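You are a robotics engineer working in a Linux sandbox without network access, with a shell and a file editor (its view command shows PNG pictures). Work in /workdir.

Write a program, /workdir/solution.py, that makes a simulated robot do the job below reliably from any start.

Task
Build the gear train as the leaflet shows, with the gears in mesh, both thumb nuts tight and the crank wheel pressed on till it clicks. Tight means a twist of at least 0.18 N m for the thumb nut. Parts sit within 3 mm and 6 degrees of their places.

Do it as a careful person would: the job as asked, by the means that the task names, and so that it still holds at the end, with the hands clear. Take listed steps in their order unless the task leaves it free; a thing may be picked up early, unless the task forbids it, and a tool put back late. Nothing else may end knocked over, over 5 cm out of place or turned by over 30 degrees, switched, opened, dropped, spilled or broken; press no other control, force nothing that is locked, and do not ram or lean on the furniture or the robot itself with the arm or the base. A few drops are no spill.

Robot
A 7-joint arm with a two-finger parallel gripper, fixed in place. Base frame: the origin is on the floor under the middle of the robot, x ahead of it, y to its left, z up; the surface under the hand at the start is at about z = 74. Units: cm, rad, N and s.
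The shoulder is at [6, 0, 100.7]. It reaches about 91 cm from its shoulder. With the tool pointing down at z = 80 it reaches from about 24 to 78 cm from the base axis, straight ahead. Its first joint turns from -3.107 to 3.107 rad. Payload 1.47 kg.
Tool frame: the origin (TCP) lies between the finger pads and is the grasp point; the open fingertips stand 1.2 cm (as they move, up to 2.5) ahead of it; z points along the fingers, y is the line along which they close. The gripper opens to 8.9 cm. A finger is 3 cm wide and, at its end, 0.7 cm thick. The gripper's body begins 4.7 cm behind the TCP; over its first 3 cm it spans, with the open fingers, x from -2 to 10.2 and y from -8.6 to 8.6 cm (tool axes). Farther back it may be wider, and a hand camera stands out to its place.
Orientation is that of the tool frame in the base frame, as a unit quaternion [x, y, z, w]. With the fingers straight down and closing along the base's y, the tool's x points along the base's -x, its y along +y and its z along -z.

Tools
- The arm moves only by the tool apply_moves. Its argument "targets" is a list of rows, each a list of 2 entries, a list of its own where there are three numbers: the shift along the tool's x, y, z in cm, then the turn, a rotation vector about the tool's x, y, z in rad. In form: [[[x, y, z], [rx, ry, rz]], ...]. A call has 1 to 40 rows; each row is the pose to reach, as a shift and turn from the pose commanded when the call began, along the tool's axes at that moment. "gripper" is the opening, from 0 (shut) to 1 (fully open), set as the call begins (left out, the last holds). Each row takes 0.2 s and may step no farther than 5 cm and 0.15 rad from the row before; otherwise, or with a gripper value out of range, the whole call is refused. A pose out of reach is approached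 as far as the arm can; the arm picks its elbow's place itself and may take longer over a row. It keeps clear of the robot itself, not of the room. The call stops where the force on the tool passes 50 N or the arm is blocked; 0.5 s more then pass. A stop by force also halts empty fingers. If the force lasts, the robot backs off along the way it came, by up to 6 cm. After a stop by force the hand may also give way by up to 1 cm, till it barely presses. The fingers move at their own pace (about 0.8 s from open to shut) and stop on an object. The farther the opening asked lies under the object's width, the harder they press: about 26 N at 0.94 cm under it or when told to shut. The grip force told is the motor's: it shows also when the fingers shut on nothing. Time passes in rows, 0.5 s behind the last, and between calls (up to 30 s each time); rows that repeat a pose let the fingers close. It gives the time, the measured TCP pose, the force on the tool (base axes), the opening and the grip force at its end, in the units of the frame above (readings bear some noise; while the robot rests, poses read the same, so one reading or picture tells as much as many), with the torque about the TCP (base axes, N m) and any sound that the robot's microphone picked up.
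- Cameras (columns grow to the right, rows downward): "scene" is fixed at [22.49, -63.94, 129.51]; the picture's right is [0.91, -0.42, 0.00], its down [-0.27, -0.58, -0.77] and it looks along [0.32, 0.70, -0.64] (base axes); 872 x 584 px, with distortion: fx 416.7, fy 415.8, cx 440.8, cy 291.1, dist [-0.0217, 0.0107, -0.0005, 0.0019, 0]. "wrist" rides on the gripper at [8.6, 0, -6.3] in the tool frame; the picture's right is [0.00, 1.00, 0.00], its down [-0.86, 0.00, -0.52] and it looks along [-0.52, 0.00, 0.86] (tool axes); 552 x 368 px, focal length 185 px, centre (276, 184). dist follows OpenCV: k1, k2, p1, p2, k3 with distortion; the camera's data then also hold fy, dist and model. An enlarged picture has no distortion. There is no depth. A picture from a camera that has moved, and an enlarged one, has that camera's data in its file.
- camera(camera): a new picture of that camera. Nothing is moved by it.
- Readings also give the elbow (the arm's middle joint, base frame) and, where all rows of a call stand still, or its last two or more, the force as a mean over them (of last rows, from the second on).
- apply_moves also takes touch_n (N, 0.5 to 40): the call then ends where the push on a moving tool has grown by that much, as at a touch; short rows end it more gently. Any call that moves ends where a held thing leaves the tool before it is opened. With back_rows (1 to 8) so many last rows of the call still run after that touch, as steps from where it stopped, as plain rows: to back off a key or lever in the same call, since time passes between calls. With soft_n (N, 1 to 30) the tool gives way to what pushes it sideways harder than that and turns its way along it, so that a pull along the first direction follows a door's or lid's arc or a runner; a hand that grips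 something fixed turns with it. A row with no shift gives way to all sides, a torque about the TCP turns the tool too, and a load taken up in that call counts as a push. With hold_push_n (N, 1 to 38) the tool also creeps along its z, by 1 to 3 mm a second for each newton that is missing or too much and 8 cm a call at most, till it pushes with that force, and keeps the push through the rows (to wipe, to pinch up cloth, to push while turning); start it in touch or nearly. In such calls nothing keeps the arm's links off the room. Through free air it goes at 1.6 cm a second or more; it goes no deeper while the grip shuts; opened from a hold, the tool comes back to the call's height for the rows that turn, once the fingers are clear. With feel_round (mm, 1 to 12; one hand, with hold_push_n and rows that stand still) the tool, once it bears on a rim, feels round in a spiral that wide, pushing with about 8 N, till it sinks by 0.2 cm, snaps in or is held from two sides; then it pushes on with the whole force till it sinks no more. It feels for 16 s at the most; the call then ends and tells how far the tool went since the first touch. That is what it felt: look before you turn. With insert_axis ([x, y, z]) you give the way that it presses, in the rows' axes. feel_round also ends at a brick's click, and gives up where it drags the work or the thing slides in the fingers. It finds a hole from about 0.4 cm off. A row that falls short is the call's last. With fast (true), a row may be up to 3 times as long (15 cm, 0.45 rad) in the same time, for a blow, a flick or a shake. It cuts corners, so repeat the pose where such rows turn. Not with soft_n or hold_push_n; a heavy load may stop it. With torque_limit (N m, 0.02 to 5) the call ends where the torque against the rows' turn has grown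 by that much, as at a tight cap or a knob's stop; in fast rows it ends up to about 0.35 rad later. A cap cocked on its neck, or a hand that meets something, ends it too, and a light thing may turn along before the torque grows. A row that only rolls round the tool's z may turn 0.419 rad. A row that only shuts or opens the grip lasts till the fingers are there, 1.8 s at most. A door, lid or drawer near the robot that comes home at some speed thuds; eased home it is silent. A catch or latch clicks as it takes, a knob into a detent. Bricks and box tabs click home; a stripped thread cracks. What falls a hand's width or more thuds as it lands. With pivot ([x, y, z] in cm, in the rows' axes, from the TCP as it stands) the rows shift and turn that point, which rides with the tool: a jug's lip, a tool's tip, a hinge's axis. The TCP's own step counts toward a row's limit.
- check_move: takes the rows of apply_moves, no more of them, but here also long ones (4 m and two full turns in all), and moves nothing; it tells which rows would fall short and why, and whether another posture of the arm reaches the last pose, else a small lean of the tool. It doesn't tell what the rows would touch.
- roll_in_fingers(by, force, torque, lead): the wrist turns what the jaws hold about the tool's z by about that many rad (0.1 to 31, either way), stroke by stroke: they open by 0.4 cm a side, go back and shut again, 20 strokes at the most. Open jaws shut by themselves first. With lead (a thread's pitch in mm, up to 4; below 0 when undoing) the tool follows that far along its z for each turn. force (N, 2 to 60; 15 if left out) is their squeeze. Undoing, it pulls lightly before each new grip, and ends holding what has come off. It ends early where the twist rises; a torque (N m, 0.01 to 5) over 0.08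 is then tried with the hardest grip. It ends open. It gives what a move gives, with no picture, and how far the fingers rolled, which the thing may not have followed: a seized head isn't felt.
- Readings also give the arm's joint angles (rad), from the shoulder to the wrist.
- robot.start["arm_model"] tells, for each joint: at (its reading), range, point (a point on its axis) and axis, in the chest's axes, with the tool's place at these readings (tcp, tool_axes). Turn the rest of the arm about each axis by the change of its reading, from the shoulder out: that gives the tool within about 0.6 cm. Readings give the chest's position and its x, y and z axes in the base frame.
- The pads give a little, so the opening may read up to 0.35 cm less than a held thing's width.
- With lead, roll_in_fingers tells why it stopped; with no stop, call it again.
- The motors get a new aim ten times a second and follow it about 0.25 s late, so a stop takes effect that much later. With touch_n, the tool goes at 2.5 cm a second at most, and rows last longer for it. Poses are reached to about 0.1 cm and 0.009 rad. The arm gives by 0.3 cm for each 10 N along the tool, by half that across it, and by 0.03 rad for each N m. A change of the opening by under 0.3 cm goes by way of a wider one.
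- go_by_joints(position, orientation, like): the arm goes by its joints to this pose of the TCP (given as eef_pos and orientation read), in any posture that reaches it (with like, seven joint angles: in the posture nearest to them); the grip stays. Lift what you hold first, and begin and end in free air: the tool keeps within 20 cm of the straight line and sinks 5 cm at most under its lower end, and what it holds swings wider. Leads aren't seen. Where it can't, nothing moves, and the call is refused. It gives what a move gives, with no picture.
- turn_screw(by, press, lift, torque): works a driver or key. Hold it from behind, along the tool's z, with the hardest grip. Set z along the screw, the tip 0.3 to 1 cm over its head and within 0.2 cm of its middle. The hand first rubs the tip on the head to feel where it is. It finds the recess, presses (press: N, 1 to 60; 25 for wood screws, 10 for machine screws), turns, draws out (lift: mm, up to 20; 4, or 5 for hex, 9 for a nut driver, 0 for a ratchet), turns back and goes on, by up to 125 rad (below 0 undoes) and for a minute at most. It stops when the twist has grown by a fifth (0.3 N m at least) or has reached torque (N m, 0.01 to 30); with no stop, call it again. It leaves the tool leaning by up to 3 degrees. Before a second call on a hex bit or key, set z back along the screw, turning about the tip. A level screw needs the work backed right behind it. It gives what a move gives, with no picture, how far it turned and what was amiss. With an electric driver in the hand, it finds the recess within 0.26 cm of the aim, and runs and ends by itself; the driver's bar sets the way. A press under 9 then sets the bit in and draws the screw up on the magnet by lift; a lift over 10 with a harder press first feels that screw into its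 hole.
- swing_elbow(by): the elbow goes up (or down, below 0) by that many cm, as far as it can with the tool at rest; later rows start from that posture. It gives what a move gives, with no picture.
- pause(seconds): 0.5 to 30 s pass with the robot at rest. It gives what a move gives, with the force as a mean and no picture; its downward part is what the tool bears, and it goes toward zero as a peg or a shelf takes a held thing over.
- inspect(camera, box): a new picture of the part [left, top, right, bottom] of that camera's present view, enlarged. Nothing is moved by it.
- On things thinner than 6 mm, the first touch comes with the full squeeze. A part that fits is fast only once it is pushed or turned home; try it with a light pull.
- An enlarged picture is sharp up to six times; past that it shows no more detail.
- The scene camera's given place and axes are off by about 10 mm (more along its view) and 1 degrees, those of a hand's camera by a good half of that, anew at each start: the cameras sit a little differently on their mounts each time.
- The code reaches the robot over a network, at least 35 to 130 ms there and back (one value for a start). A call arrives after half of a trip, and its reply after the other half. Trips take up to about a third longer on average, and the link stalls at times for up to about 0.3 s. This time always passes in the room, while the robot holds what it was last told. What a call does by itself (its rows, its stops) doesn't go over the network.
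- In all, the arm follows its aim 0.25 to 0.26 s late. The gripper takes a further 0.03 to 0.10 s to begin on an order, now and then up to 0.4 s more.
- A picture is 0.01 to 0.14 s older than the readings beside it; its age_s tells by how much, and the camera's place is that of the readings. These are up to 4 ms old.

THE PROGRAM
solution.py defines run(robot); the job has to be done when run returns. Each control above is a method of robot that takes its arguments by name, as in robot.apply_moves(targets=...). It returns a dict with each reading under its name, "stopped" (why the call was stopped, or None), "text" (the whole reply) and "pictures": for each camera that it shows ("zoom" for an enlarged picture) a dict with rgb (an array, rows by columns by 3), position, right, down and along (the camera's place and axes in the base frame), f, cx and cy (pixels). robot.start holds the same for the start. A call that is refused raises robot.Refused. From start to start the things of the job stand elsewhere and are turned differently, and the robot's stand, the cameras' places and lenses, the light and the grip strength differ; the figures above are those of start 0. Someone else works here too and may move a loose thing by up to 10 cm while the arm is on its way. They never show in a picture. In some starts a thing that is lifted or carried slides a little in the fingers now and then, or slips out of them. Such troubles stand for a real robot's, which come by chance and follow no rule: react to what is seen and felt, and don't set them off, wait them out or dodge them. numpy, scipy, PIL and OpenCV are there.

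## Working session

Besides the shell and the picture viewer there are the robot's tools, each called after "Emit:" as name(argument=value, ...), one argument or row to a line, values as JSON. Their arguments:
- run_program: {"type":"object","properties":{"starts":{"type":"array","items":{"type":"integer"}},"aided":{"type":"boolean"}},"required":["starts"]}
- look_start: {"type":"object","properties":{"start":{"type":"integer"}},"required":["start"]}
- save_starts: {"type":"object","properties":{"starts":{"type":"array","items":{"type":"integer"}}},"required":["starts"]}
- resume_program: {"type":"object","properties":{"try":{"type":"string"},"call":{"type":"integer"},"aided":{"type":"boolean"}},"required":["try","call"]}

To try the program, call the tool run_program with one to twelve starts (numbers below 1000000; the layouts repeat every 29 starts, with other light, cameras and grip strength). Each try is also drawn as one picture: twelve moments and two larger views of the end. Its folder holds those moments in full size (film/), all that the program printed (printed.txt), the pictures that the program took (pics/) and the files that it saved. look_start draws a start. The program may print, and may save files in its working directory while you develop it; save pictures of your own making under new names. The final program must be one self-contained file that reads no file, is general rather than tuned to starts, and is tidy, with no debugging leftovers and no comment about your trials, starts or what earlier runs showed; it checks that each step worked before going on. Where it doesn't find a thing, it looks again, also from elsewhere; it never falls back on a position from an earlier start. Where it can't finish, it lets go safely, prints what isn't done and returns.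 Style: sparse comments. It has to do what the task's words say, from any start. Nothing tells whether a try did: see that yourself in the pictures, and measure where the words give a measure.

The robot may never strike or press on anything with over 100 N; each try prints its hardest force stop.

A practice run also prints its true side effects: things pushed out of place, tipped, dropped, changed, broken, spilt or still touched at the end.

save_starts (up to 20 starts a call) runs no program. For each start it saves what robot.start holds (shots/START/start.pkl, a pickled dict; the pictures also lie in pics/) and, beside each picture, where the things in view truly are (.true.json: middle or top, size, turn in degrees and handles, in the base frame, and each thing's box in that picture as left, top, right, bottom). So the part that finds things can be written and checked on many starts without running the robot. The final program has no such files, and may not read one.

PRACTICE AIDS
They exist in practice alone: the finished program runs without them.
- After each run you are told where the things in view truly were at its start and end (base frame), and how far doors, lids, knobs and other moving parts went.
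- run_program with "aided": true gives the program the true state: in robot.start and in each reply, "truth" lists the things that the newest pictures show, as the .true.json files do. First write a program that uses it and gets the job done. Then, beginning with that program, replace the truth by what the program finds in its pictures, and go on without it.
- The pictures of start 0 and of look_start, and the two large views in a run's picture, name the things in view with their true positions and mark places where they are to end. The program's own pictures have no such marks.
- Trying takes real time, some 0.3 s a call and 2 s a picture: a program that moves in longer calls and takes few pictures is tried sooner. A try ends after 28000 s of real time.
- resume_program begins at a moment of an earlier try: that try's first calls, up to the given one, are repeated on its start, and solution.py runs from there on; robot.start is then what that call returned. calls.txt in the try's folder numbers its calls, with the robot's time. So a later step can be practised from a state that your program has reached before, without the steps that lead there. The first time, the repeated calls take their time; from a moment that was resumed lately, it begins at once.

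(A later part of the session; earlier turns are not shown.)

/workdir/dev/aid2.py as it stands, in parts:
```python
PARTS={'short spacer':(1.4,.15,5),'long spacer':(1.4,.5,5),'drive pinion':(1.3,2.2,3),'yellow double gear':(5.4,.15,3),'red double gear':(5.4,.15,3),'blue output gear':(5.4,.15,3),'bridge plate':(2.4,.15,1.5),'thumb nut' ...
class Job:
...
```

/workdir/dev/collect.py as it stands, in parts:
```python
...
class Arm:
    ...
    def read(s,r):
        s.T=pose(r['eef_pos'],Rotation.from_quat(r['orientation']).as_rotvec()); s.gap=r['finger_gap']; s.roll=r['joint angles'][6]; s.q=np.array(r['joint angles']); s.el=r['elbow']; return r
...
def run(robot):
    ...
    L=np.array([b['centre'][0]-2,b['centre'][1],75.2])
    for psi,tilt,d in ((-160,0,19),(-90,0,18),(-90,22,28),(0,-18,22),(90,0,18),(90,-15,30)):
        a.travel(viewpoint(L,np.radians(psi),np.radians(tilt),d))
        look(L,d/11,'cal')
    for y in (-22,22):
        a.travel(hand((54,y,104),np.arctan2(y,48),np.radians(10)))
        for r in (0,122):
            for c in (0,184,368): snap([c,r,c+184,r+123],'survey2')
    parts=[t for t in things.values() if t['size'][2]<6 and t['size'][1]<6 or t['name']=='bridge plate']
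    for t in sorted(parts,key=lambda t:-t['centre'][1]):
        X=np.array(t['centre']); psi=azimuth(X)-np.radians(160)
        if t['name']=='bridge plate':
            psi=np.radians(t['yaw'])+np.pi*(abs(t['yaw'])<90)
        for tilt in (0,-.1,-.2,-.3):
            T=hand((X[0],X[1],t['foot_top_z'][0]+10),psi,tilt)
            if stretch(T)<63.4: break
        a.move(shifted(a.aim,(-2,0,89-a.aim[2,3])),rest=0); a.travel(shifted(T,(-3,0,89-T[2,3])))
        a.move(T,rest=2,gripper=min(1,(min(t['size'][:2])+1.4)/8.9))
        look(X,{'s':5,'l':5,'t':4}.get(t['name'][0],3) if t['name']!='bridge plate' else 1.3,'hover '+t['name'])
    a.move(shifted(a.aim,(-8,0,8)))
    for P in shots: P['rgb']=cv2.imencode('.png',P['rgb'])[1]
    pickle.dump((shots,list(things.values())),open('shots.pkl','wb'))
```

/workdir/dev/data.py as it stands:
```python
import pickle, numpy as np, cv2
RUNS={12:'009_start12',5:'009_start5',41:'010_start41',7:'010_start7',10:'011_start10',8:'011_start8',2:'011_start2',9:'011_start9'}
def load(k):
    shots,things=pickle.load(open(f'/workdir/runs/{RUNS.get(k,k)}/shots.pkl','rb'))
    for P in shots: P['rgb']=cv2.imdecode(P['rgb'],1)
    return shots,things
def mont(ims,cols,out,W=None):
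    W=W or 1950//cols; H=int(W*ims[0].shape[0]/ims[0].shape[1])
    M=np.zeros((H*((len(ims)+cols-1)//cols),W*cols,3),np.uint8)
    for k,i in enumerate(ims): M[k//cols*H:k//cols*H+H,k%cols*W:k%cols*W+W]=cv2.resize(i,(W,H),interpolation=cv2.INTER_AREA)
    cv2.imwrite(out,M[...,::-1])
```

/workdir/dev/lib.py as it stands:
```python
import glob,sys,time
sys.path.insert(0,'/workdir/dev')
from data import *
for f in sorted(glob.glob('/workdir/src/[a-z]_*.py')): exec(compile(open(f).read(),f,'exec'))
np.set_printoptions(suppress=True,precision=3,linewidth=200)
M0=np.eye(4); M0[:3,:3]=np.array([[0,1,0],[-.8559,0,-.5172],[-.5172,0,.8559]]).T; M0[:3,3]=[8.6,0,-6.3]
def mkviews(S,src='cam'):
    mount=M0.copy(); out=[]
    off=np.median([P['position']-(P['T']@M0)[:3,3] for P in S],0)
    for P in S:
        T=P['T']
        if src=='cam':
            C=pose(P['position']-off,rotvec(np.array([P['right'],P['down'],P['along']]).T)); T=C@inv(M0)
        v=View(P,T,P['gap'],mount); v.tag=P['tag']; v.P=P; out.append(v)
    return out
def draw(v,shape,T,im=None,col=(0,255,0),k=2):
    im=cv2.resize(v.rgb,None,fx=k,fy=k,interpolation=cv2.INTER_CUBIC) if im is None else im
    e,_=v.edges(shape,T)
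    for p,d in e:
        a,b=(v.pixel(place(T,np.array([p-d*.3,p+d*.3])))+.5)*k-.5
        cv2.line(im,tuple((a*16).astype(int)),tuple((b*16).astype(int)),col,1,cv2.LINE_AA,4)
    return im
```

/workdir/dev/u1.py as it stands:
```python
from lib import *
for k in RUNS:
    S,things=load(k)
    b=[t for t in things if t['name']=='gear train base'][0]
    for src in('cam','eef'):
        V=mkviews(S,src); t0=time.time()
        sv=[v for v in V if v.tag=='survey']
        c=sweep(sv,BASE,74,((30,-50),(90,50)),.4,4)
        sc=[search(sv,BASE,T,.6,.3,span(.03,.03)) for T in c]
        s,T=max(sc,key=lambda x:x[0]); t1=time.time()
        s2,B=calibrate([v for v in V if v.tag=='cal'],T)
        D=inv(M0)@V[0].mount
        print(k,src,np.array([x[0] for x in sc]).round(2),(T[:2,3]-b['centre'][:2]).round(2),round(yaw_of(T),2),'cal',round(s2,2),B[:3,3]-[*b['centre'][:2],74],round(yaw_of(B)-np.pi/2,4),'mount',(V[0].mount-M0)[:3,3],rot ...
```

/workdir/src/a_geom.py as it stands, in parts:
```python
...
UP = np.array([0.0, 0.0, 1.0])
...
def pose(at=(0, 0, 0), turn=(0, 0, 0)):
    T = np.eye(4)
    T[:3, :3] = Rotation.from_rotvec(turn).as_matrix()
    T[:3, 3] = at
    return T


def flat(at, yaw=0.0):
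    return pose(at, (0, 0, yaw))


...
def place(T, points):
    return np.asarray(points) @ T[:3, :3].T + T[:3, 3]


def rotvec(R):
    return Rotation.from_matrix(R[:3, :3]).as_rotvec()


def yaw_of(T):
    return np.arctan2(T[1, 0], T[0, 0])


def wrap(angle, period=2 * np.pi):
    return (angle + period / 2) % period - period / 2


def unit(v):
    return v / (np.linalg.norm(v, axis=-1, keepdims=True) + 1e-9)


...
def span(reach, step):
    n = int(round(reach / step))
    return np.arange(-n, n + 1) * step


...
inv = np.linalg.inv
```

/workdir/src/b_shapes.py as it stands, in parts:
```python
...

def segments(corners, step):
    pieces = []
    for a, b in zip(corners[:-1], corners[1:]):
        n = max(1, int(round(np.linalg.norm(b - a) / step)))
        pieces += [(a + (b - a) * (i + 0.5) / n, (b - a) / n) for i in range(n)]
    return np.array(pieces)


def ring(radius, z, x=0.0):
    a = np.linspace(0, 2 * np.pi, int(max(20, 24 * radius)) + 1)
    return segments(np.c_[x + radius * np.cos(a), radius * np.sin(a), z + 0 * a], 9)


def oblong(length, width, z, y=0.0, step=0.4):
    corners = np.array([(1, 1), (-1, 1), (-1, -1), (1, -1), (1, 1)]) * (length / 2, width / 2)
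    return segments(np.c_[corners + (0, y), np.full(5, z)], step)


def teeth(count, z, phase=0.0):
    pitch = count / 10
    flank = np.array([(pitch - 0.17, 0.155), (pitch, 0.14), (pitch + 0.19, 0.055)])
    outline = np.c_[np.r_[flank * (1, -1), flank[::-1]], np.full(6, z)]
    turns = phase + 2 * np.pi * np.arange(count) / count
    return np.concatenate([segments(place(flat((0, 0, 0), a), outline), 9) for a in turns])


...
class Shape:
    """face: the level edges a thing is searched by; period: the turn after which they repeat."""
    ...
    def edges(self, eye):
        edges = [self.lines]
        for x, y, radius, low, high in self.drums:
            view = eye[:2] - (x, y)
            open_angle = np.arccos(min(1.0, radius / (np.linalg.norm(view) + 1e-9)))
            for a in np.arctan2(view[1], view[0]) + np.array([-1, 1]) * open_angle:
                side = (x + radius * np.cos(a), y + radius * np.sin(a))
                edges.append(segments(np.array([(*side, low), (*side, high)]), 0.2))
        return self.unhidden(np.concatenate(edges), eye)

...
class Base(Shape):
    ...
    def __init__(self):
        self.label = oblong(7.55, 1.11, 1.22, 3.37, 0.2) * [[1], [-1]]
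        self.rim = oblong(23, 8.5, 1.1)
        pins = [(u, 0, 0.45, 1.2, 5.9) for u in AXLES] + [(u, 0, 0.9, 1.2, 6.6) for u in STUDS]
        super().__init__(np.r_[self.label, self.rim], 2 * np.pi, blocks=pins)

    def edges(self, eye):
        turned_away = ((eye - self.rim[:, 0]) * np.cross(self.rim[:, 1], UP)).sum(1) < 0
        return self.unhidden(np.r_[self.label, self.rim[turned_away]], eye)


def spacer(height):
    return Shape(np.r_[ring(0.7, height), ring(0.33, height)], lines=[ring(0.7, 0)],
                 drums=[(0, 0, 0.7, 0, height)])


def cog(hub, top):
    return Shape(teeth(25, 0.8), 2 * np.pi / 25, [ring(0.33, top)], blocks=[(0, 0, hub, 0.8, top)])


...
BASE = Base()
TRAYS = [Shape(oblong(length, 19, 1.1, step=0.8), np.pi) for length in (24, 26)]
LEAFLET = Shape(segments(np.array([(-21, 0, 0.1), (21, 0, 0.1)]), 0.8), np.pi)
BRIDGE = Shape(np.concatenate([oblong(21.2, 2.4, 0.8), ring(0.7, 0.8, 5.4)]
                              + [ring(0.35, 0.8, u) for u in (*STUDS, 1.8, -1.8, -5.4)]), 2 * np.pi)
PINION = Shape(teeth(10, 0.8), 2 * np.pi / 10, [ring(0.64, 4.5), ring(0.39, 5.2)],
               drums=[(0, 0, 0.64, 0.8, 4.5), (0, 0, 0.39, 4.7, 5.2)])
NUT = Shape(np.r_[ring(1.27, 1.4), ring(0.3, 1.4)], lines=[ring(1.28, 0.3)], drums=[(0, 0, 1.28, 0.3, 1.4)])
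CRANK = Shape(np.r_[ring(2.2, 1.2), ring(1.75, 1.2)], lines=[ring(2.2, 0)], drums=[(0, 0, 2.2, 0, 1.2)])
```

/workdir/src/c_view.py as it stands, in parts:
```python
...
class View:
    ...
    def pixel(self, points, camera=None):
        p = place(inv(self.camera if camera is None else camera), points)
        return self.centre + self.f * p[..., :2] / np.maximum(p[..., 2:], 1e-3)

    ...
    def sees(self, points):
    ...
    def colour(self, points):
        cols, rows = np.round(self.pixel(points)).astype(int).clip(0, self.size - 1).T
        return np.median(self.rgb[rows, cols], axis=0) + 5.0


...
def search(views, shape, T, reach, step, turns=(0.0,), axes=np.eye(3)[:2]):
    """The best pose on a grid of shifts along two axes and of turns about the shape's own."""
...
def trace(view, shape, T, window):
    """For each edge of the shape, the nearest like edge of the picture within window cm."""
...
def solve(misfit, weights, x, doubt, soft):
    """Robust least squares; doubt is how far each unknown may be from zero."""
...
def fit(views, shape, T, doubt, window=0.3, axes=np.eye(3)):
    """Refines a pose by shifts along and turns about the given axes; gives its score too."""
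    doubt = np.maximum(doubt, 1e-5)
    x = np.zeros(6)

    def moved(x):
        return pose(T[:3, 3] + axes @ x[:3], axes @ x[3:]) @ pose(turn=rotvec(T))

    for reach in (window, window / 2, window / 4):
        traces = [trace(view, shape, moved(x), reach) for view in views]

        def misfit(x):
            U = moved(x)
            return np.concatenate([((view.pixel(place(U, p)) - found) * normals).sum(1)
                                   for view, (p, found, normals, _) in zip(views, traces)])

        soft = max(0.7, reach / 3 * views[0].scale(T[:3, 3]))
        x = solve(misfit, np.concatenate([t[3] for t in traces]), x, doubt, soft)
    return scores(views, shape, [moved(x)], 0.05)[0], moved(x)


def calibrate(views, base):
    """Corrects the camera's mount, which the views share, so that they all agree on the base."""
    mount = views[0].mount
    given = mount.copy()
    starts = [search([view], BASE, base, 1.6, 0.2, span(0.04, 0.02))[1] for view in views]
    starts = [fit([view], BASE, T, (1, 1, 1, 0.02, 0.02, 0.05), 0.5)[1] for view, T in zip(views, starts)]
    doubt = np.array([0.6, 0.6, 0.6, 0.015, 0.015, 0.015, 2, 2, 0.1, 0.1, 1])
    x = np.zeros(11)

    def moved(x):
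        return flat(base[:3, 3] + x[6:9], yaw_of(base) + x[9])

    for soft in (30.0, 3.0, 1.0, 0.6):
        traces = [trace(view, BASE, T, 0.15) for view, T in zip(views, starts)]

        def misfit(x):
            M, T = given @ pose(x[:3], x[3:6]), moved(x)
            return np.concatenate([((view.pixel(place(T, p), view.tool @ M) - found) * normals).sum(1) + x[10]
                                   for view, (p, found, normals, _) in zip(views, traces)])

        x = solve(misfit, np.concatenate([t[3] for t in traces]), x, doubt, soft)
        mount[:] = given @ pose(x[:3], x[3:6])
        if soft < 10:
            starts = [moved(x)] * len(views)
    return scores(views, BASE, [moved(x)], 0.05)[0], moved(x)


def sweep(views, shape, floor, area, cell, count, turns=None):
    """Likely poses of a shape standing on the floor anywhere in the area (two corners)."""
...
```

View /workdir/pics/a.png

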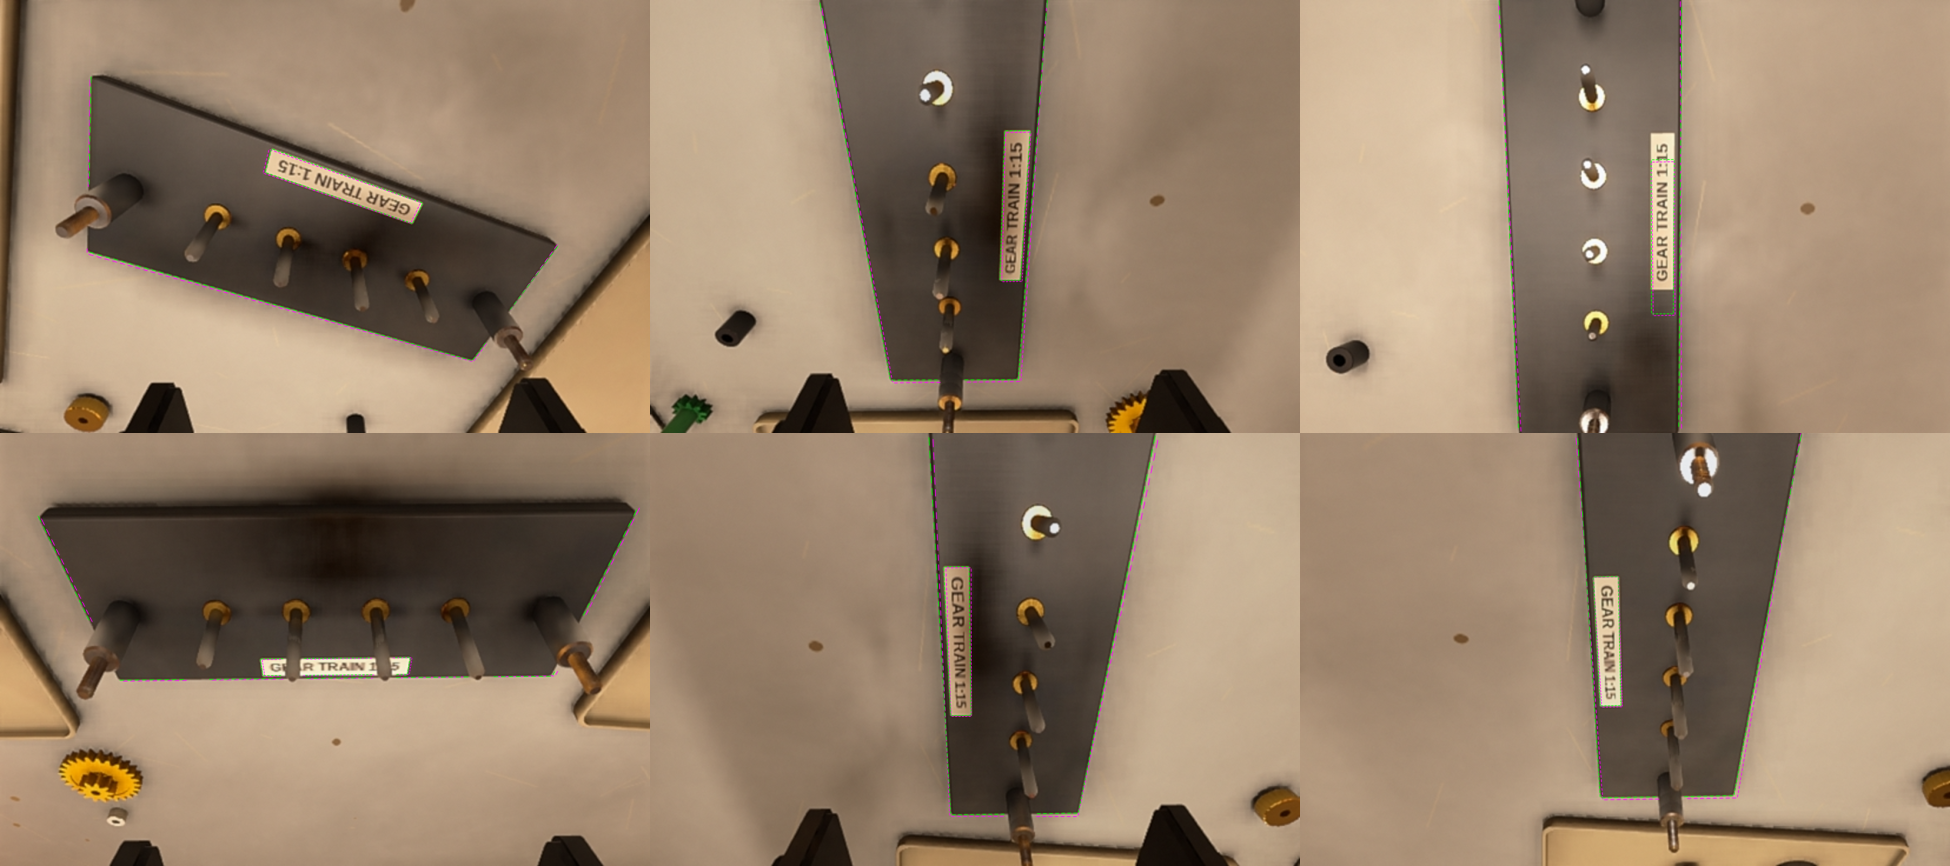

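```bash
cd /workdir; python - <<'E'
s=open('src/b_shapes.py').read()
i=s.index('def oblong('); j=s.index('def teeth(')
s=s[:i]+'''def oblong(length, width, z, y=0.0, counts=(40, 16)):
    corners = np.array([(1, 1), (-1, 1), (-1, -1), (1, -1), (1, 1)]) * (length / 2, width / 2)
    corners = np.c_[corners + (0, y), np.full(5, z)]
    return np.concatenate([segments(corners[i:i + 2], counts[i % 2]) for i in range(4)])


'''+s[j:]
i=s.index('def segments('); j=s.index('def ring(')
s=s[:i]+'''def segments(corners, count=1):
    return np.array([(a + (b - a) * (i + 0.5) / count, (b - a) / count)
                     for a, b in zip(corners[:-1], corners[1:]) for i in range(count)])


'''+s[j:]
s=s.replace("z + 0 * a], 9)","z + 0 * a])").replace("outline), 9)","outline))")
s=s.replace("(*side, high)]), 0.2))","(*side, high)]), int((high - low) / 0.2)))")
s=s.replace("oblong(7.55, 1.11, 1.22, 3.37, 0.2)","oblong(7.55, 1.11, 1.22, 3.37, (20, 14))").replace("oblong(23, 8.5, 1.1)","oblong(23, 8.5, 1.1, counts=(36, 28))")
s=s.replace("oblong(length, 19, 1.1, step=0.8)","oblong(length, 19, 1.1, counts=(40, 40))").replace("(21, 0, 0.1)]), 0.8)","(21, 0, 0.1)]), 80)")
open('src/b_shapes.py','w').write(s)
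s=open('src/c_view.py').read()
s=s.replace('''    for soft in (30.0, 3.0, 1.0, 0.6):
        traces = [trace(view, BASE, T, 0.15) for view, T in zip(views, starts)]
''','''    for window, softs in ((0.15, (30, 8, 2)), (0.3, (2,)), (0.15, (1,)), (0.08, (0.6,))):
        traces = [trace(view, BASE, T, window) for view, T in zip(views, starts)]
''')
s=s.replace('''        x = solve(misfit, np.concatenate([t[3] for t in traces]), x, doubt, soft)
        mount[:] = given @ pose(x[:3], x[3:6])
        if soft < 10:
            starts = [moved(x)] * len(views)
''','''        for soft in softs:
            x = solve(misfit, np.concatenate([t[3] for t in traces]), x, doubt, soft)
        mount[:] = given @ pose(x[:3], x[3:6])
        starts = [moved(x)] * len(views)
''')
open('src/c_view.py','w').write(s)
E
cd dev; python u1.py
```

```text
12 cam [0.54 0.32 0.32 0.16] [0.7 0.3] 1.57 cal 0.87 [ 0.035 -0.014 -0.053] -0.0007 mount [ 0.398 -0.54   0.461] [2.78  7.636 7.05 ] 3.0 0.8
12 eef [0.51 0.29 0.32 0.18] [0.7 0.3] 1.57 cal 0.84 [0.004 0.005 0.066] 0.0033 mount [ 0.374 -0.485  0.336] [4.356 6.323 2.439] 3.1 0.6
5 cam [0.35 0.31 0.29 0.21] [-0.1  0.1] 1.6 cal 0.77 [-0.021 -0.008 -0.054] -0.0014 mount [-0.205 -0.218  1.029] [-7.266 -4.015  7.227] 3.1 0.7
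5 eef [0.36 0.25 0.2  0.3 ] [-0.1  0.1] 1.6 cal 0.76 [-0.004 -0.012 -0.009] 0.0014 mount [-0.167 -0.249  0.996] [-7.682 -2.104  5.868] 3.3 0.9
41 cam [0.5  0.33 0.34 0.19] [-0.1  0.4] 1.57 cal 0.89 [ 0.015 -0.047 -0.022] 0.0015 mount [-0.159 -0.403  0.523] [-3.638 -3.548 -7.957] 3.1 0.7
41 eef [0.49 0.3  0.29 0.19] [-0.1  0.4] 1.57 cal 0.88 [ 0.013 -0.021 -0.015] -0.0008 mount [-0.143 -0.392  0.508] [-3.428 -3.471 -6.98 ] 3.2 0.8
7 cam [0.41 0.3  0.27 0.17] [-0.1  0.8] 1.6 cal 0.87 [-0.009  0.045  0.03 ] 0.001 mount [-0.519 -0.525  1.013] [-0.994 -2.289  2.165] 3.6 0.7
7 eef [0.44 0.31 0.17 0.27] [-0.1  1.4] 1.57 cal 0.9 [ 0.016 -0.01   0.008] -0.003 mount [-0.504 -0.522  1.037] [-0.782 -2.835  5.597] 2.9 0.7
10 cam [0.63 0.37 0.35 0.21] [-0.5  0.3] 1.57 cal 0.83 [0.199 0.022 0.077] 0.0011 mount [-0.917  0.003 -0.15 ] [ 8.01  -5.945  1.714] 2.9 0.6
10 eef [0.7  0.39 0.38 0.21] [-0.4  0.3] 1.57 cal 0.81 [ 0.001 -0.006 -0.045] -0.003 mount [-0.744 -0.037 -0.047] [ 8.431 -5.772  6.401] 3.0 0.7
8 cam [0.55 0.22 0.25 0.25] [-0.4  0.4] 1.57 cal 0.86 [ 0.036 -0.009 -0.028] -0.0052 mount [ 0.081 -0.556  0.136] [-11.535  -2.581  15.691] 2.9 0.6
8 eef [0.54 0.21 0.23 0.07] [-0.1  0.4] 1.57 cal 0.86 [ 0.009 -0.038 -0.056] -0.0032 mount [ 0.076 -0.518  0.138] [-9.189 -3.747 14.114] 2.9 0.6
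2 cam [0.5  0.3  0.28 0.16] [ 0.4 -0.2] 1.57 cal 0.85 [-0.03  -0.034 -0.035] 0.001 mount [-0.014 -0.017  0.408] [6.885 5.568 3.363] 2.9 0.7
2 eef [0.49 0.31 0.3  0.16] [0.7 0.1] 1.6 cal 0.83 [ 0.014 -0.014  0.115] -0.0022 mount [-0.012 -0.028  0.265] [7.1   6.046 5.921] 3.2 0.7
9 cam [0.36 0.19 0.18 0.15] [ 0.1 -0.6] 1.57 cal 0.85 [ 0.015  0.034 -0.02 ] 0.0068 mount [-0.777  0.782  0.963] [-2.828 10.26  -0.32 ] 3.0 0.7
9 eef [0.37 0.21 0.19 0.17] [ 0.1 -0.6] 1.57 cal 0.87 [ 0.011 -0.008  0.088] -0.0009 mount [-0.857  0.854  0.868] [0.637 5.571 5.058] 2.9 0.7
```

```bash
cd /workdir/dev; cat > u3.py <<'E'
from lib import *
for k in RUNS:
    S,things=load(k)
    b=[t for t in things if t['name']=='gear train base'][0]
    V=mkviews(S,'eef'); B=flat((*b['centre'][:2],74),np.pi/2)
    cv=[v for v in V if v.tag=='cal']+[v for v in V if v.tag[:6]=='survey' and v.edges(BASE,B)[1]>.35]
    s2,B=calibrate(cv,B)
    mount=V[0].mount
    print(k,len(cv),round(s2,2),B[:3,3]-[*b['centre'][:2],74],round(yaw_of(B)-np.pi/2,4),'mount',(mount-M0)[:3,3],rotvec(inv(M0)@mount)*1000)
    tr=[trace(v,BASE,B,.1) for v in cv]
    def mis(x):
        M=mount@pose(x[:3],x[3:6]); T=flat(B[:3,3]+x[6:9],yaw_of(B)+x[9]); out=[]
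        for v,(p,f,n,w) in zip(cv,tr):
            p=p.copy(); lab=p[:,2]>1.2
            p[lab,0]=p[lab,0]*(1+x[11]/7.55)+x[14]; p[lab,1]=3.37+x[13]+(p[lab,1]-3.37)*(1+x[12]/1.11)
            p[~lab,2]+=x[15]; p[~lab,1]*=1+x[16]/8.5
            out.append(((v.pixel(place(T,p),v.tool@M)-f)*n).sum(1)+x[10])
        return np.concatenate(out)
    x=solve(mis,np.concatenate([t[3] for t in tr]),np.zeros(17),np.ones(17),.6)
    r=mis(x)
    print('    dz',round(B[2,3]+x[8]-74,3),'bias',x[10].round(2),'label dL dW dv du',x[11:15],'rim dz dW',x[15:],'rms',np.median(abs(r)).round(2))
    print('    per view',np.array([fit([v],BASE,B,(1,1,0,0,0,1),.15)[1][:2,3]-B[:2,3] for v in cv[:6]]).ravel().round(2))
E
python u3.py
```

```text
12 12 0.83 [ 0.008 -0.021  0.049] -0.0007 mount [ 0.377 -0.488  0.375] [4.069 5.73  6.617]
    dz 0.06 bias 0.0 label dL dW dv du [ 0.015  0.054 -0.015 -0.004] rim dz dW [-0.032 -0.021] rms 0.19
    per view [-0.04  0.04 -0.    0.01  0.01  0.01  0.   -0.   -0.02  0.01  0.01  0.01]
5 12 0.77 [ 0.003 -0.018 -0.001] -0.0009 mount [-0.182 -0.206  0.982] [-6.94  -4.606  7.502]
    dz -0.008 bias -0.13 label dL dW dv du [ 0.041  0.074 -0.021 -0.007] rim dz dW [-0.05  -0.014] rms 0.2
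    per view [-0.03  0.01 -0.01 -0.02 -0.01 -0.02  0.08  0.01  0.    0.02 -0.05  0.03]
41 12 0.85 [ 0.018 -0.021  0.009] -0.0013 mount [-0.173 -0.417  0.518] [-2.938 -2.588 -6.113]
    dz 0.02 bias -0.18 label dL dW dv du [-0.037  0.008 -0.021 -0.006] rim dz dW [-0.047 -0.003] rms 0.19
    per view [-0.01  0.01 -0.01 -0.    0.01  0.01  0.01 -0.01 -0.03 -0.02  0.01  0.01]
7 12 0.86 [ 0.008  0.006 -0.046] -0.0003 mount [-0.527 -0.505  1.098] [ 0.396 -2.974  3.09 ]
    dz -0.057 bias -0.24 label dL dW dv du [-0.027  0.002 -0.018 -0.013] rim dz dW [-0.007 -0.004] rms 0.16
    per view [ 0.   -0.01 -0.   -0.03  0.01 -0.05  0.01  0.01  0.01 -0.02  0.01  0.01]
10 12 0.79 [ 0.005  0.014 -0.011] 0.001 mount [-0.779 -0.044 -0.053] [ 8.991 -4.376  2.358]
    dz -0.003 bias -0.37 label dL dW dv du [-0.019  0.029 -0.023 -0.01 ] rim dz dW [-0.053 -0.002] rms 0.21
    per view [-0.03 -0.   -0.   -0.02 -0.02  0.01  0.04  0.01 -0.   -0.03 -0.   -0.01]
8 12 0.8 [ 0.016 -0.032  0.046] -0.0008 mount [ 0.095 -0.548  0.105] [-11.948  -1.961  12.313]
    dz 0.086 bias -0.1 label dL dW dv du [-0.011  0.039 -0.022  0.002] rim dz dW [-0.059 -0.015] rms 0.22
    per view [ 0.01  0.01 -0.01 -0.   -0.02  0.07  0.04  0.   -0.02  0.    0.   -0.03]
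2 12 0.81 [ 0.01  -0.019  0.065] -0.0013 mount [-0.043 -0.036  0.351] [7.998 6.657 5.082]
    dz 0.103 bias -0.29 label dL dW dv du [-0.025  0.019 -0.019 -0.007] rim dz dW [-0.043 -0.014] rms 0.2
    per view [-0.03  0.04  0.01 -0.01  0.   -0.04  0.01  0.01 -0.   -0.04  0.01  0.01]
9 11 0.83 [ 0.017 -0.015  0.106] -0.0003 mount [-0.858  0.799  0.851] [0.566 8.065 5.37 ]
    dz 0.125 bias -0.03 label dL dW dv du [ 0.003  0.02  -0.018  0.004] rim dz dW [-0.013 -0.014] rms 0.23
    per view [-0.02  0.02  0.   -0.    0.    0.05 -0.02  0.01 -0.03 -0.    0.03  0.03]
```

```bash
cd /workdir; sed -i 's/oblong(7.55, 1.11, 1.22, 3.37, (20, 14))/oblong(7.55, 1.14, 1.22, 3.35, (20, 14))/; s/oblong(23, 8.5, 1.1, counts/oblong(23, 8.5, 1.07, counts/' src/b_shapes.py; sed -i 's/0.015, 2, 2, 0.1, 0.1, 1\])/0.015, 2, 2, 0.003, 0.1, 1])/' src/c_view.py; cd dev; cat >> lib.py <<'E'
def calibrated(k):
    S,things=load(k)
    b=[t for t in things if t['name']=='gear train base'][0]
    V=mkviews(S,'eef'); B=flat((*b['centre'][:2],74),np.pi/2)
    cv=[v for v in V if v.tag=='cal']+[v for v in V if v.tag[:6]=='survey' and v.edges(BASE,B)[1]>.35]
    s2,B=calibrate(cv,B)
    return V,B,things
E
cat > u4.py <<'E'
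from lib import *
SH={'short spacer':spacer(.95),'long spacer':spacer(1.9),'drive pinion':PINION,'red double gear':cog(1.2,1.8),'blue output gear':cog(.9,1.2),'bridge plate':BRIDGE,'thumb nut':NUT,'crank wheel':CRANK}
def nearest(things,T):
    t=min(things,key=lambda t:np.hypot(*(np.array(t['centre'][:2])-T[:2,3]))); d=T[:2,3]-t['centre'][:2]
    return (t['name'][:6]+str(d.round(2))+('' if abs(T[2,3]-t['foot_top_z'][0])<.2 else 'Z')) if np.hypot(*d)<2 else '?'+str(T[:2,3].round(0))
for k in map(int,sys.argv[1:]):
    V,B,things=calibrated(k); sv=[v for v in V if v.tag=='survey']; area=((30,-58),(90,58))
    print('=====',k)
    t0=time.time()
    for sh in TRAYS:
        c=[fit(sv,sh,T,(1,1,0,0,0,.1),.5) for T in sweep(sv,sh,74,area,.4,2)]
        print('tray',[(round(float(s),2),nearest(things,T),round(float(np.degrees(yaw_of(T))),1)) for s,T in c],round(time.time()-t0,1))
    c=[fit(sv,LEAFLET,T,(1,0,0,0,0,.1),.4) for T in sweep(sv,LEAFLET,74,((70,-40),(95,40)),.3,4,np.pi/2+span(.4,.02))]
    print('leaf',[(round(float(s),2),(T[:2,3]-B[:2,3]).round(1),round(float(np.degrees(yaw_of(T))),1)) for s,T in c],round(time.time()-t0,1))
    for n,sh in SH.items():
        t0=time.time(); c=[]
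        for fl in (74,74.4):
            for T in sweep(sv,sh,fl,area,.25 if sh is BRIDGE else .1,5):
                w=[v for v in sv if v.sees(T[None,:3,3])[0]]
                if w: c.append(fit(w,sh,T,(.3,.3,0,0,0,.1 if sh.period else 0),.2))
        c.sort(key=lambda x:-x[0])
        print(n[:12],' '.join(f'{s:.2f}:{nearest(things,T)}' for s,T in c[:6]),round(time.time()-t0,1))
E
python u4.py 12 5 8
```

```text
===== 12
tray [(0.6, 'gear t[-0.28 -0.11]', -0.0), (0.5, 'fittin[ 0.12 -0.02]', 3.1)] 2.2
tray [(0.61, 'fittin[-0.32 -0.05]', 3.1), (0.32, 'gear t[-0.02 -0.14]', 0.7)] 4.4
leaf [(0.8, array([20.8, -0.9]), 89.8), (0.25, array([18.6, 12. ]), 100.4), (0.39, array([ 18.4, -27. ]), 93.1), (0.37, array([ 18.6, -31.8]), 93.1)] 6.2
short spacer 0.72:short [-0.01  0.02] 0.50:short [-0.11 -0.46]Z 0.31:?[58. 13.] 0.30:gear t[0.03 1.75]Z 0.28:?[58.  3.] 0.28:gear t[-0.   -1.87]Z 1.7
long spacer 0.60:long s[ 0.06 -0.02] 0.37:short [-0.14 -0.21] 0.34:short [-0.24 -0.32]Z 0.30:long s[-0.25 -0.34]Z 0.20:yellow[ 0.01 -0.1 ] 0.18:?[54. 10.] 1.5
drive pinion 0.38:drive [ 0.   -0.05] 0.11:red do[ 0.11 -0.06] 0.10:yellow[0.01 0.26]Z 0.08:?[54.  8.] 0.08:yellow[ 0.81 -1.4 ] 0.08:red do[ 0.64 -1.52] 3.5
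red double g 0.58:yellow[ 0.02 -0.02] 0.46:red do[ 0.03 -0.08] 0.30:blue o[ 0.01 -0.08] 0.25:red do[-0.07 -0.45]Z 0.18:yellow[ 0.   -0.42]Z 0.13:?[71. 38.] 3.6
blue output  0.45:yellow[ 0.03 -0.04] 0.38:red do[ 0.03 -0.09] 0.35:blue o[ 0.01 -0.07] 0.20:red do[-0.07 -0.45]Z 0.13:yellow[ 0.   -0.42]Z 0.12:?[72. 38.] 3.5
bridge plate 0.73:bridge[ 0.03 -0.01] 0.34:bridge[1.43 0.05] 0.32:bridge[-1.98 -0.09] 0.27:bridge[0.3  0.05]Z 0.23:?[ 65. -25.] 0.21:?[ 61. -25.] 20.1
thumb nut 0.75:thumb [-0.03  0.  ] 0.73:thumb [ 0.03 -0.  ] 0.40:thumb [ 0.01 -0.22]Z 0.38:yellow[ 0.03 -0.02]Z 0.36:thumb [-0.17 -0.33]Z 0.35:red do[ 0.04 -0.06]Z 1.6
crank wheel 0.58:crank [0.03 0.  ] 0.46:crank [0.33 0.06]Z 0.23:blue o[-0.54 -0.68] 0.21:blue o[ 0.01 -0.19]Z 0.18:?[51. 40.] 0.16:?[51. 40.] 1.6
===== 5
tray [(0.73, 'gear t[-0.27 -0.  ]', -0.1), (0.48, 'fittin[0.15 0.03]', 6.7)] 2.1
tray [(0.64, 'fittin[-0.29 -0.02]', 6.6), (0.4, 'gear t[-0.05 -0.  ]', -0.0)] 4.3
leaf [(0.82, array([22.5,  0. ]), 90.0), (0.34, array([ 19.8, -32.4]), 96.5), (0.35, array([ 19.6, -30.6]), 96.5), (0.37, array([ 19.3, -27.9]), 96.5)] 6.1
short spacer 0.57:short [0.08 0.05] 0.43:long s[0.06 0.26]Z 0.34:long s[0.13 0.4 ] 0.29:?[ 58. -22.] 0.28:gear t[ 0.12 -1.83]Z 0.28:?[ 58. -22.] 1.3
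long spacer 0.63:long s[-0.    0.05] 0.35:long s[-0.13 -0.49]Z 0.19:?[ 90. -53.] 0.15:?[54. 10.] 0.14:?[54.  5.] 0.13:?[54.  6.] 1.2
drive pinion 0.46:drive [-0.02 -0.01] 0.05:red do[-1.6   0.03] 0.04:?[54. 11.] 0.03:?[54.  5.] 0.03:yellow[-1.54 -0.5 ] 0.02:yellow[0.49 0.3 ] 3.4
red double g 0.30:yellow[0.   0.01] 0.18:yellow[0.16 0.15]Z 0.07:?[49. 39.] 3.1
blue output  0.21:yellow[0.   0.02] 0.12:yellow[0.16 0.15]Z 0.10:?[49. 39.] 3.1
bridge plate 0.64:bridge[-0.06 -0.03] 0.30:bridge[1.35 0.13] 0.29:?[ 61. -21.] 0.26:bridge[ 0.22 -0.32]Z 0.22:?[ 66. -23.] 0.19:?[ 66. -24.] 20.8
thumb nut 0.68:thumb [-0.03 -0.04] 0.56:thumb [ 0.   -0.03] 0.31:thumb [-0.06 -0.31]Z 0.27:?[ 54. -22.] 0.26:red do[0.03 0.02]Z 0.20:crank [0.32 0.04] 1.5
crank wheel 0.47:crank [-0.01 -0.02] 0.37:crank [ 0.09 -0.24]Z 0.17:?[51. 25.] 0.16:yellow[0.34 0.05]Z 0.15:?[51. 40.] 0.14:yellow[0.15 0.  ] 1.6
===== 8
tray [(0.68, 'gear t[-0.26 -0.07]', -0.1), (0.43, 'fittin[0.15 0.14]', 174.3)] 2.1
tray [(0.56, 'fittin[-0.2   0.18]', 173.2), (0.31, 'gear t[ 0.14 -0.07]', -0.0)] 4.3
leaf [(0.85, array([22.9, -0.2]), 90.0), (0.69, array([22.9, -8. ]), 90.0), (0.32, array([ 19.7, -14. ]), 78.6), (0.48, array([15.7, 23.2]), 90.0)] 6.1
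short spacer 0.69:short [ 0.01 -0.06] 0.40:short [ 0.02 -0.26]Z 0.29:?[58.  3.] 0.28:?[55.  1.] 0.28:gear t[ 0.07 -1.8 ]Z 0.25:?[58. -7.] 1.4
long spacer 0.58:long s[ 0.08 -0.04] 0.41:long s[-0.23 -0.23]Z 0.26:short [-0.01  0.39]Z 0.21:short [-0.01 -1.25] 0.19:?[80. 15.] 0.18:thumb [-0.09  0.04]Z 1.4
drive pinion 0.16:red do[-1.25 -0.65] 0.10:red do[0.12 0.03] 0.08:red do[0.1  0.02]Z 0.07:yellow[0.8 1.3] 0.06:red do[-0.2   1.56] 0.05:yellow[ 0.24 -1.56] 3.4
red double g 0.56:yellow[ 0.03 -0.01] 0.48:red do[0.07 0.01] 0.24:yellow[-0.05 -0.48]Z 0.21:blue o[ 0.02 -0.06] 0.18:red do[ 0.09 -0.36]Z 3.2
blue output  0.44:yellow[ 0.03 -0.01] 0.43:red do[0.07 0.01] 0.25:blue o[ 0.01 -0.06] 0.19:yellow[-0.05 -0.48]Z 0.14:red do[ 0.08 -0.36]Z 3.2
bridge plate 0.74:bridge[-0.04 -0.  ] 0.36:bridge[ 1.34 -0.16] 0.32:?[ 59. -32.] 0.29:bridge[ 0.26 -0.42]Z 0.27:?[ 62. -35.] 0.23:?[ 63. -35.] 20.2
thumb nut 0.72:thumb [-0.04 -0.  ] 0.62:thumb [ 0.01 -0.07] 0.40:thumb [ 0.18 -0.37]Z 0.36:red do[0.08 0.01]Z 0.34:?[ 51. -31.] 0.33:yellow[0.04 0.01]Z 1.5
crank wheel 0.54:crank [ 0.01 -0.03] 0.43:crank [0.35 0.04]Z 0.19:?[51. 30.] 0.18:red do[0.31 0.11] 0.18:?[51. 30.] 0.17:?[51. 15.] 1.5
```

```bash
cd /workdir/dev; cat > u5.py <<'E'
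from lib import *
out={}
W=np.exp(2j*np.pi*np.arange(3)/3)
for k in RUNS:
    V,B,things=calibrated(k); sv=[v for v in V if v.tag=='survey']
    white=np.median(np.concatenate([v.rgb[::8,::8].reshape(-1,3) for v in sv]),0)+10
    for t in things:
        if t['size'][2]>6 or 'base' in t['name']: continue
        r={'y':1.9,'r':1.9,'bl':1.9}.get(t['name'][0],{'bl':1.9,'th':.9,'dr':.7,'cr':1.9,'sh':.5,'lo':.5}.get(t['name'][:2],.8))
        z=t['foot_top_z'][0]+{'th':1.4,'cr':1.2,'sh':.95,'lo':1.9,'ge':.4,'fi':.4}.get(t['name'][:2],.8)
        P=ring(r,z)[:,0]+[*t['centre'][:2],0]
        for v in V:
            if v.tag!='cal' and v.sees(P).all():
                c=(np.log((v.colour(P)+5)/white)@W)
                out.setdefault(t['name'],[]).append((np.degrees(np.angle(c)),abs(c),np.log(v.colour(P)/v.colour(ring(r+1.8,z)[:,0]+[*t['centre'][:2],0])).mean()))
for n,o in out.items():
    o=np.array(o); print(n,len(o),'hue',np.percentile(o[:,0],[0,5,50,95,100]).round(),'sat',np.percentile(o[:,1],[0,5,20,50,100]).round(2),'light',np.percentile(o[:,2],[0,5,50,95,100]).round(2))
E
python u5.py
```

```text
short spacer 63 hue [-165. -162. -152.   25.   89.] sat [0.01 0.01 0.08 0.15 0.28] light [0.15 0.2  0.34 0.48 0.53]
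long spacer 61 hue [-146. -143.  -27.   57.  163.] sat [0.01 0.03 0.05 0.1  0.45] light [-1.82 -1.44 -1.12 -0.31 -0.14]
drive pinion 61 hue [111. 121. 134. 142. 154.] sat [0.27 0.32 0.46 0.56 0.71] light [-1.47 -1.31 -1.14 -0.84 -0.71]
yellow double gear 48 hue [43. 46. 54. 62. 77.] sat [0.25 0.27 0.68 1.62 2.64] light [-1.23 -1.03 -0.44  0.11  0.15]
red double gear 51 hue [-17. -11.   3.  11.  15.] sat [0.28 0.42 0.72 1.25 1.75] light [-1.69 -1.46 -0.87 -0.17 -0.04]
blue output gear 55 hue [-148. -147. -144. -139. -137.] sat [0.67 0.72 0.93 1.1  1.28] light [-0.83 -0.76 -0.59 -0.37 -0.27]
bridge plate 66 hue [  3.  20.  39.  42. 108.] sat [0.04 0.35 1.16 1.42 2.1 ] light [-0.76 -0.7  -0.44  0.1   0.17]
thumb nut 122 hue [-176. -147.   48.   74.  177.] sat [0.16 0.24 0.66 0.91 1.44] light [-1.32 -1.12 -0.59  0.4   0.55]
crank wheel 64 hue [-157. -155. -140.  -31.   24.] sat [0.01 0.03 0.07 0.11 0.17] light [-0.74 -0.52 -0.07  0.03  0.07]
gear tray 64 hue [ 37.  38.  45.  68. 108.] sat [0.1  0.11 0.13 0.15 0.2 ] light [-0.02 -0.01  0.    0.01  0.05]
fittings tray 62 hue [37. 42. 46. 65. 70.] sat [0.09 0.11 0.12 0.14 0.29] light [-0.14 -0.04  0.    0.01  0.01]
```

```bash
cd /workdir/dev; cat > u6.py <<'E'
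from lib import *
def dcog(): return Shape(teeth(25,.8),2*np.pi/25,[ring(.33,1.8),ring(1.95,.8),ring(1.2,1.8)],blocks=[(0,0,1.2,.8,1.8)])
blue=Shape(teeth(25,.8),2*np.pi/25,[ring(.33,1.2),ring(1.95,.8),ring(.9,1.2)],blocks=[(0,0,.9,.8,1.2)])
SH={'short spacer':spacer(.95),'long spacer':spacer(1.9),'drive pinion':PINION,'red double gear':dcog(),'yellow double gear':dcog(),'blue output gear':blue,'bridge plate':BRIDGE,'thumb nut':NUT,'crank wheel':CRANK}
obs={}; ims={}
for k in RUNS:
    V,B,things=calibrated(k)
    for v in V:
        if v.tag[:5]!='hover': continue
        n=v.tag[6:]; sh=SH[n]
        t=min([t for t in things if t['name']==n],key=lambda t:np.hypot(*(v.tool[:2,3]-t['centre'][:2])))
        T0=flat((*t['centre'][:2],t['foot_top_z'][0]),np.radians(t['yaw']+180*(n=='bridge plate')))
        s,T=search([v],sh,T0,.6,.1,np.arange(0,sh.period+1e-6,.04) if 0<sh.period<1 else (0.,))
        s,T=fit([v],sh,T,(.3,.3,0,0,0,.1 if sh.period else 0),.15)
        s3,T3=fit([v],sh,T,(.5,.5,.5,0,0,.1 if sh.period else 0),.15)
        d=(inv(v.tool)[:3,:3]@(T[:3,3]-T0[:3,3]))[:2]
        obs.setdefault(n,[]).append((v,T,T0,s,d,T3[2,3]-T[2,3],wrap(yaw_of(T)-yaw_of(T0),sh.period or 1)))
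        if k in(5,12): 
            im=draw(v,sh,T,k=3); c=((v.pixel(place(T,[[0,0,1.2]]))[0])*3).astype(int); h=300 if n!='bridge plate' else 540
            ims[n,k]=cv2.getRectSubPix(im,(2*h,2*h),(float(c[0]),float(c[1])))
for n,o in obs.items():
    print(n,'score',np.array([x[3] for x in o]).round(2),'\n  off tool xy mean',np.mean([x[4] for x in o],0),'sd',np.std([x[4] for x in o],0),'dz by size',np.array([x[5] for x in o]).round(2),'phase',np.degrees([x[6] for x in o]).round(0))
    if n=='bridge plate': continue
    rows={}
    for v,T,T0,*_ in o:
        p,f,nn,w=trace(v,SH[n],T,.12)
        r=((f-v.pixel(place(T,p)))*nn).sum(1)
        def J(d): return ((v.pixel(place(T,p+1e-3*d))-v.pixel(place(T,p)))*nn).sum(1)/1e-3
        rad=unit(p*[1,1,0]); ang=wrap(np.arctan2(p[:,1],p[:,0]),SH[n].period or 9)
        Jr,Jz,Jt=J(rad),J(UP),J(np.cross(UP,rad)*np.sign(ang)[:,None])
        for i in range(len(p)): rows.setdefault((round(np.hypot(*p[i,:2]),2),round(p[i,2],2)),[]).append((Jr[i],Jz[i],Jt[i],r[i],w[i]))
    for g,a in sorted(rows.items()):
        a=np.array(a)
        if len(a)<50: continue
        tooth=SH[n].period and g[1]==.8 and g[0] not in(1.95,1.94)
        A=a[:,:2] if not tooth else (a[:,2:3] if g[0] not in (2.69,1.19) else a[:,:1])
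        x=solve(lambda x:A@x-a[:,3],a[:,4],np.zeros(A.shape[1]),np.ones(A.shape[1]),.7)
        print('    ',g,len(a),x,'med|r|',np.median(abs(A@x-a[:,3])).round(2),'w',a[:,4].mean().round(2))
mont(list(ims.values()),6,'../pics/a.png')
E
python u6.py
```

```text
blue output gear score [0.72 0.76 0.77 0.81 0.76 0.77 0.77 0.8 ] 
  off tool xy mean [ 0.01  -0.027] sd [0.008 0.018] dz by size [0.08 0.09 0.08 0.05 0.05 0.07 0.06 0.09] phase [-0. -0. -0. -0. -0. -0. -0. -0.]
     (np.float64(0.33), np.float64(1.2)) 160 [-0.014  0.016] med|r| 0.17 w 1.0
     (np.float64(0.89), np.float64(1.2)) 168 [-0.003 -0.039] med|r| 0.37 w 0.9
     (np.float64(1.95), np.float64(0.8)) 368 [0.013 0.024] med|r| 0.17 w 0.83
     (np.float64(2.42), np.float64(0.8)) 400 [0.016] med|r| 0.27 w 0.99
     (np.float64(2.6), np.float64(0.8)) 400 [0.005] med|r| 0.2 w 0.98
     (np.float64(2.69), np.float64(0.8)) 200 [0.008] med|r| 0.17 w 0.98
short spacer score [0.95 0.93 0.93 0.93 0.9  0.88 0.89 0.92] 
  off tool xy mean [-0.011  0.012] sd [0.022 0.016] dz by size [-0.12 -0.02 -0.03 -0.08 -0.01 -0.08 -0.08 -0.07] phase [0. 0. 0. 0. 0. 0. 0. 0.]
     (np.float64(0.33), np.float64(0.95)) 160 [-0.007  0.012] med|r| 0.15 w 0.99
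     (np.float64(0.69), np.float64(0.0)) 87 [0.008 0.042] med|r| 0.27 w 0.91
     (np.float64(0.69), np.float64(0.95)) 160 [ 0.008 -0.038] med|r| 0.22 w 0.99
red double gear score [0.7  0.69 0.72 0.71 0.67 0.7  0.69 0.71] 
  off tool xy mean [ 0.005 -0.013] sd [0.024 0.024] dz by size [0.06 0.06 0.08 0.07 0.04 0.02 0.02 0.1 ] phase [-0. -0. -0. -0. -0. -0. -0. -1.]
     (np.float64(0.33), np.float64(1.8)) 160 [-0.013  0.021] med|r| 0.12 w 0.99
     (np.float64(1.19), np.float64(1.8)) 224 [0.015 0.008] med|r| 1.61 w 0.62
     (np.float64(1.95), np.float64(0.8)) 368 [0.01  0.032] med|r| 0.18 w 0.91
     (np.float64(2.42), np.float64(0.8)) 400 [0.013] med|r| 0.31 w 0.99
     (np.float64(2.6), np.float64(0.8)) 400 [0.001] med|r| 0.25 w 0.99
     (np.float64(2.69), np.float64(0.8)) 200 [0.005] med|r| 0.26 w 0.98
long spacer score [0.91 0.94 0.92 0.95 0.91 0.94 0.93 0.9 ] 
  off tool xy mean [-0.003 -0.014] sd [0.025 0.034] dz by size [-0.09 -0.2  -0.09 -0.13 -0.22 -0.17 -0.22 -0.09] phase [0. 0. 0. 0. 0. 0. 0. 0.]
     (np.float64(0.33), np.float64(1.9)) 160 [-0.004 -0.001] med|r| 0.21 w 0.99
     (np.float64(0.69), np.float64(0.0)) 88 [0.006 0.049] med|r| 0.16 w 0.98
     (np.float64(0.69), np.float64(1.9)) 160 [ 0.001 -0.047] med|r| 0.25 w 0.96
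yellow double gear score [0.69 0.68 0.72 0.72 0.69 0.7  0.68 0.72] 
  off tool xy mean [ 0.007 -0.004] sd [0.019 0.022] dz by size [0.04 0.13 0.07 0.05 0.04 0.03 0.09 0.05] phase [ 0. -0.  0. -0.  0.  0. -1.  0.]
     (np.float64(0.33), np.float64(1.8)) 160 [-0.015  0.027] med|r| 0.19 w 0.99
     (np.float64(1.19), np.float64(1.8)) 224 [0.011 0.005] med|r| 1.57 w 0.61
     (np.float64(1.95), np.float64(0.8)) 368 [0.008 0.037] med|r| 0.19 w 0.9
     (np.float64(2.42), np.float64(0.8)) 400 [0.014] med|r| 0.4 w 0.99
     (np.float64(2.6), np.float64(0.8)) 400 [0.001] med|r| 0.39 w 0.99
     (np.float64(2.69), np.float64(0.8)) 200 [0.] med|r| 0.51 w 0.98
thumb nut score [0.85 0.86 0.77 0.84 0.84 0.87 0.84 0.84 0.76 0.71 0.79 0.75 0.81 0.78 0.82 0.8 ] 
  off tool xy mean [0.016 0.   ] sd [0.038 0.032] dz by size [ 0.02  0.11 -0.01  0.07  0.09  0.13 -0.13  0.1   0.03 -0.03 -0.13  0.02 -0.06  0.06 -0.27  0.1 ] phase [ 0. -0.  0. -0. -0. -0.  0. -0.  0. -0. -0. -0. -0. -0.  0. -0.]
     (np.float64(0.3), np.float64(1.4)) 320 [0.022 0.036] med|r| 0.45 w 0.95
     (np.float64(1.26), np.float64(1.4)) 480 [ 0.004 -0.013] med|r| 0.63 w 0.97
     (np.float64(1.27), np.float64(0.3)) 240 [-0.009 -0.004] med|r| 1.22 w 0.95
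drive pinion score [0.63 0.6  0.63 0.66 0.61 0.59 0.65 0.69] 
  off tool xy mean [ 0.013 -0.011] sd [0.027 0.015] dz by size [-0.02 -0.12 -0.09 -0.03 -0.09 -0.1  -0.12  0.  ] phase [-0. -0.  0. -0. -1.  0. -1. -0.]
     (np.float64(0.39), np.float64(5.2)) 160 [-0.003  0.028] med|r| 1.01 w 0.72
     (np.float64(0.63), np.float64(4.5)) 128 [ 0.006 -0.038] med|r| 0.23 w 0.92
     (np.float64(0.93), np.float64(0.8)) 118 [0.007] med|r| 0.27 w 0.96
     (np.float64(1.1), np.float64(0.8)) 123 [0.003] med|r| 0.28 w 0.93
     (np.float64(1.19), np.float64(0.8)) 65 [0.007] med|r| 0.26 w 0.84
crank wheel score [0.65 0.63 0.66 0.61 0.55 0.66 0.62 0.75] 
  off tool xy mean [0.031 0.012] sd [0.029 0.021] dz by size [-0.17 -0.06 -0.11 -0.19 -0.12 -0.14 -0.23 -0.18] phase [ 0. -0.  0.  0.  0.  0.  0.  0.]
     (np.float64(1.75), np.float64(1.2)) 336 [-0.056  0.084] med|r| 0.23 w 0.9
     (np.float64(2.2), np.float64(0.0)) 189 [-0.016  0.197] med|r| 0.27 w 0.92
     (np.float64(2.2), np.float64(1.2)) 416 [-0.01  -0.018] med|r| 0.3 w 0.89
bridge plate score [0.82 0.7  0.82 0.83 0.72 0.76 0.75 0.78] 
  off tool xy mean [ 0.019 -0.02 ] sd [0.047 0.033] dz by size [ 0.01  0.01  0.03 -0.02 -0.04 -0.03 -0.04  0.01] phase [-0. -0. -1. -0.  0. -0. -0.  0.]
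```

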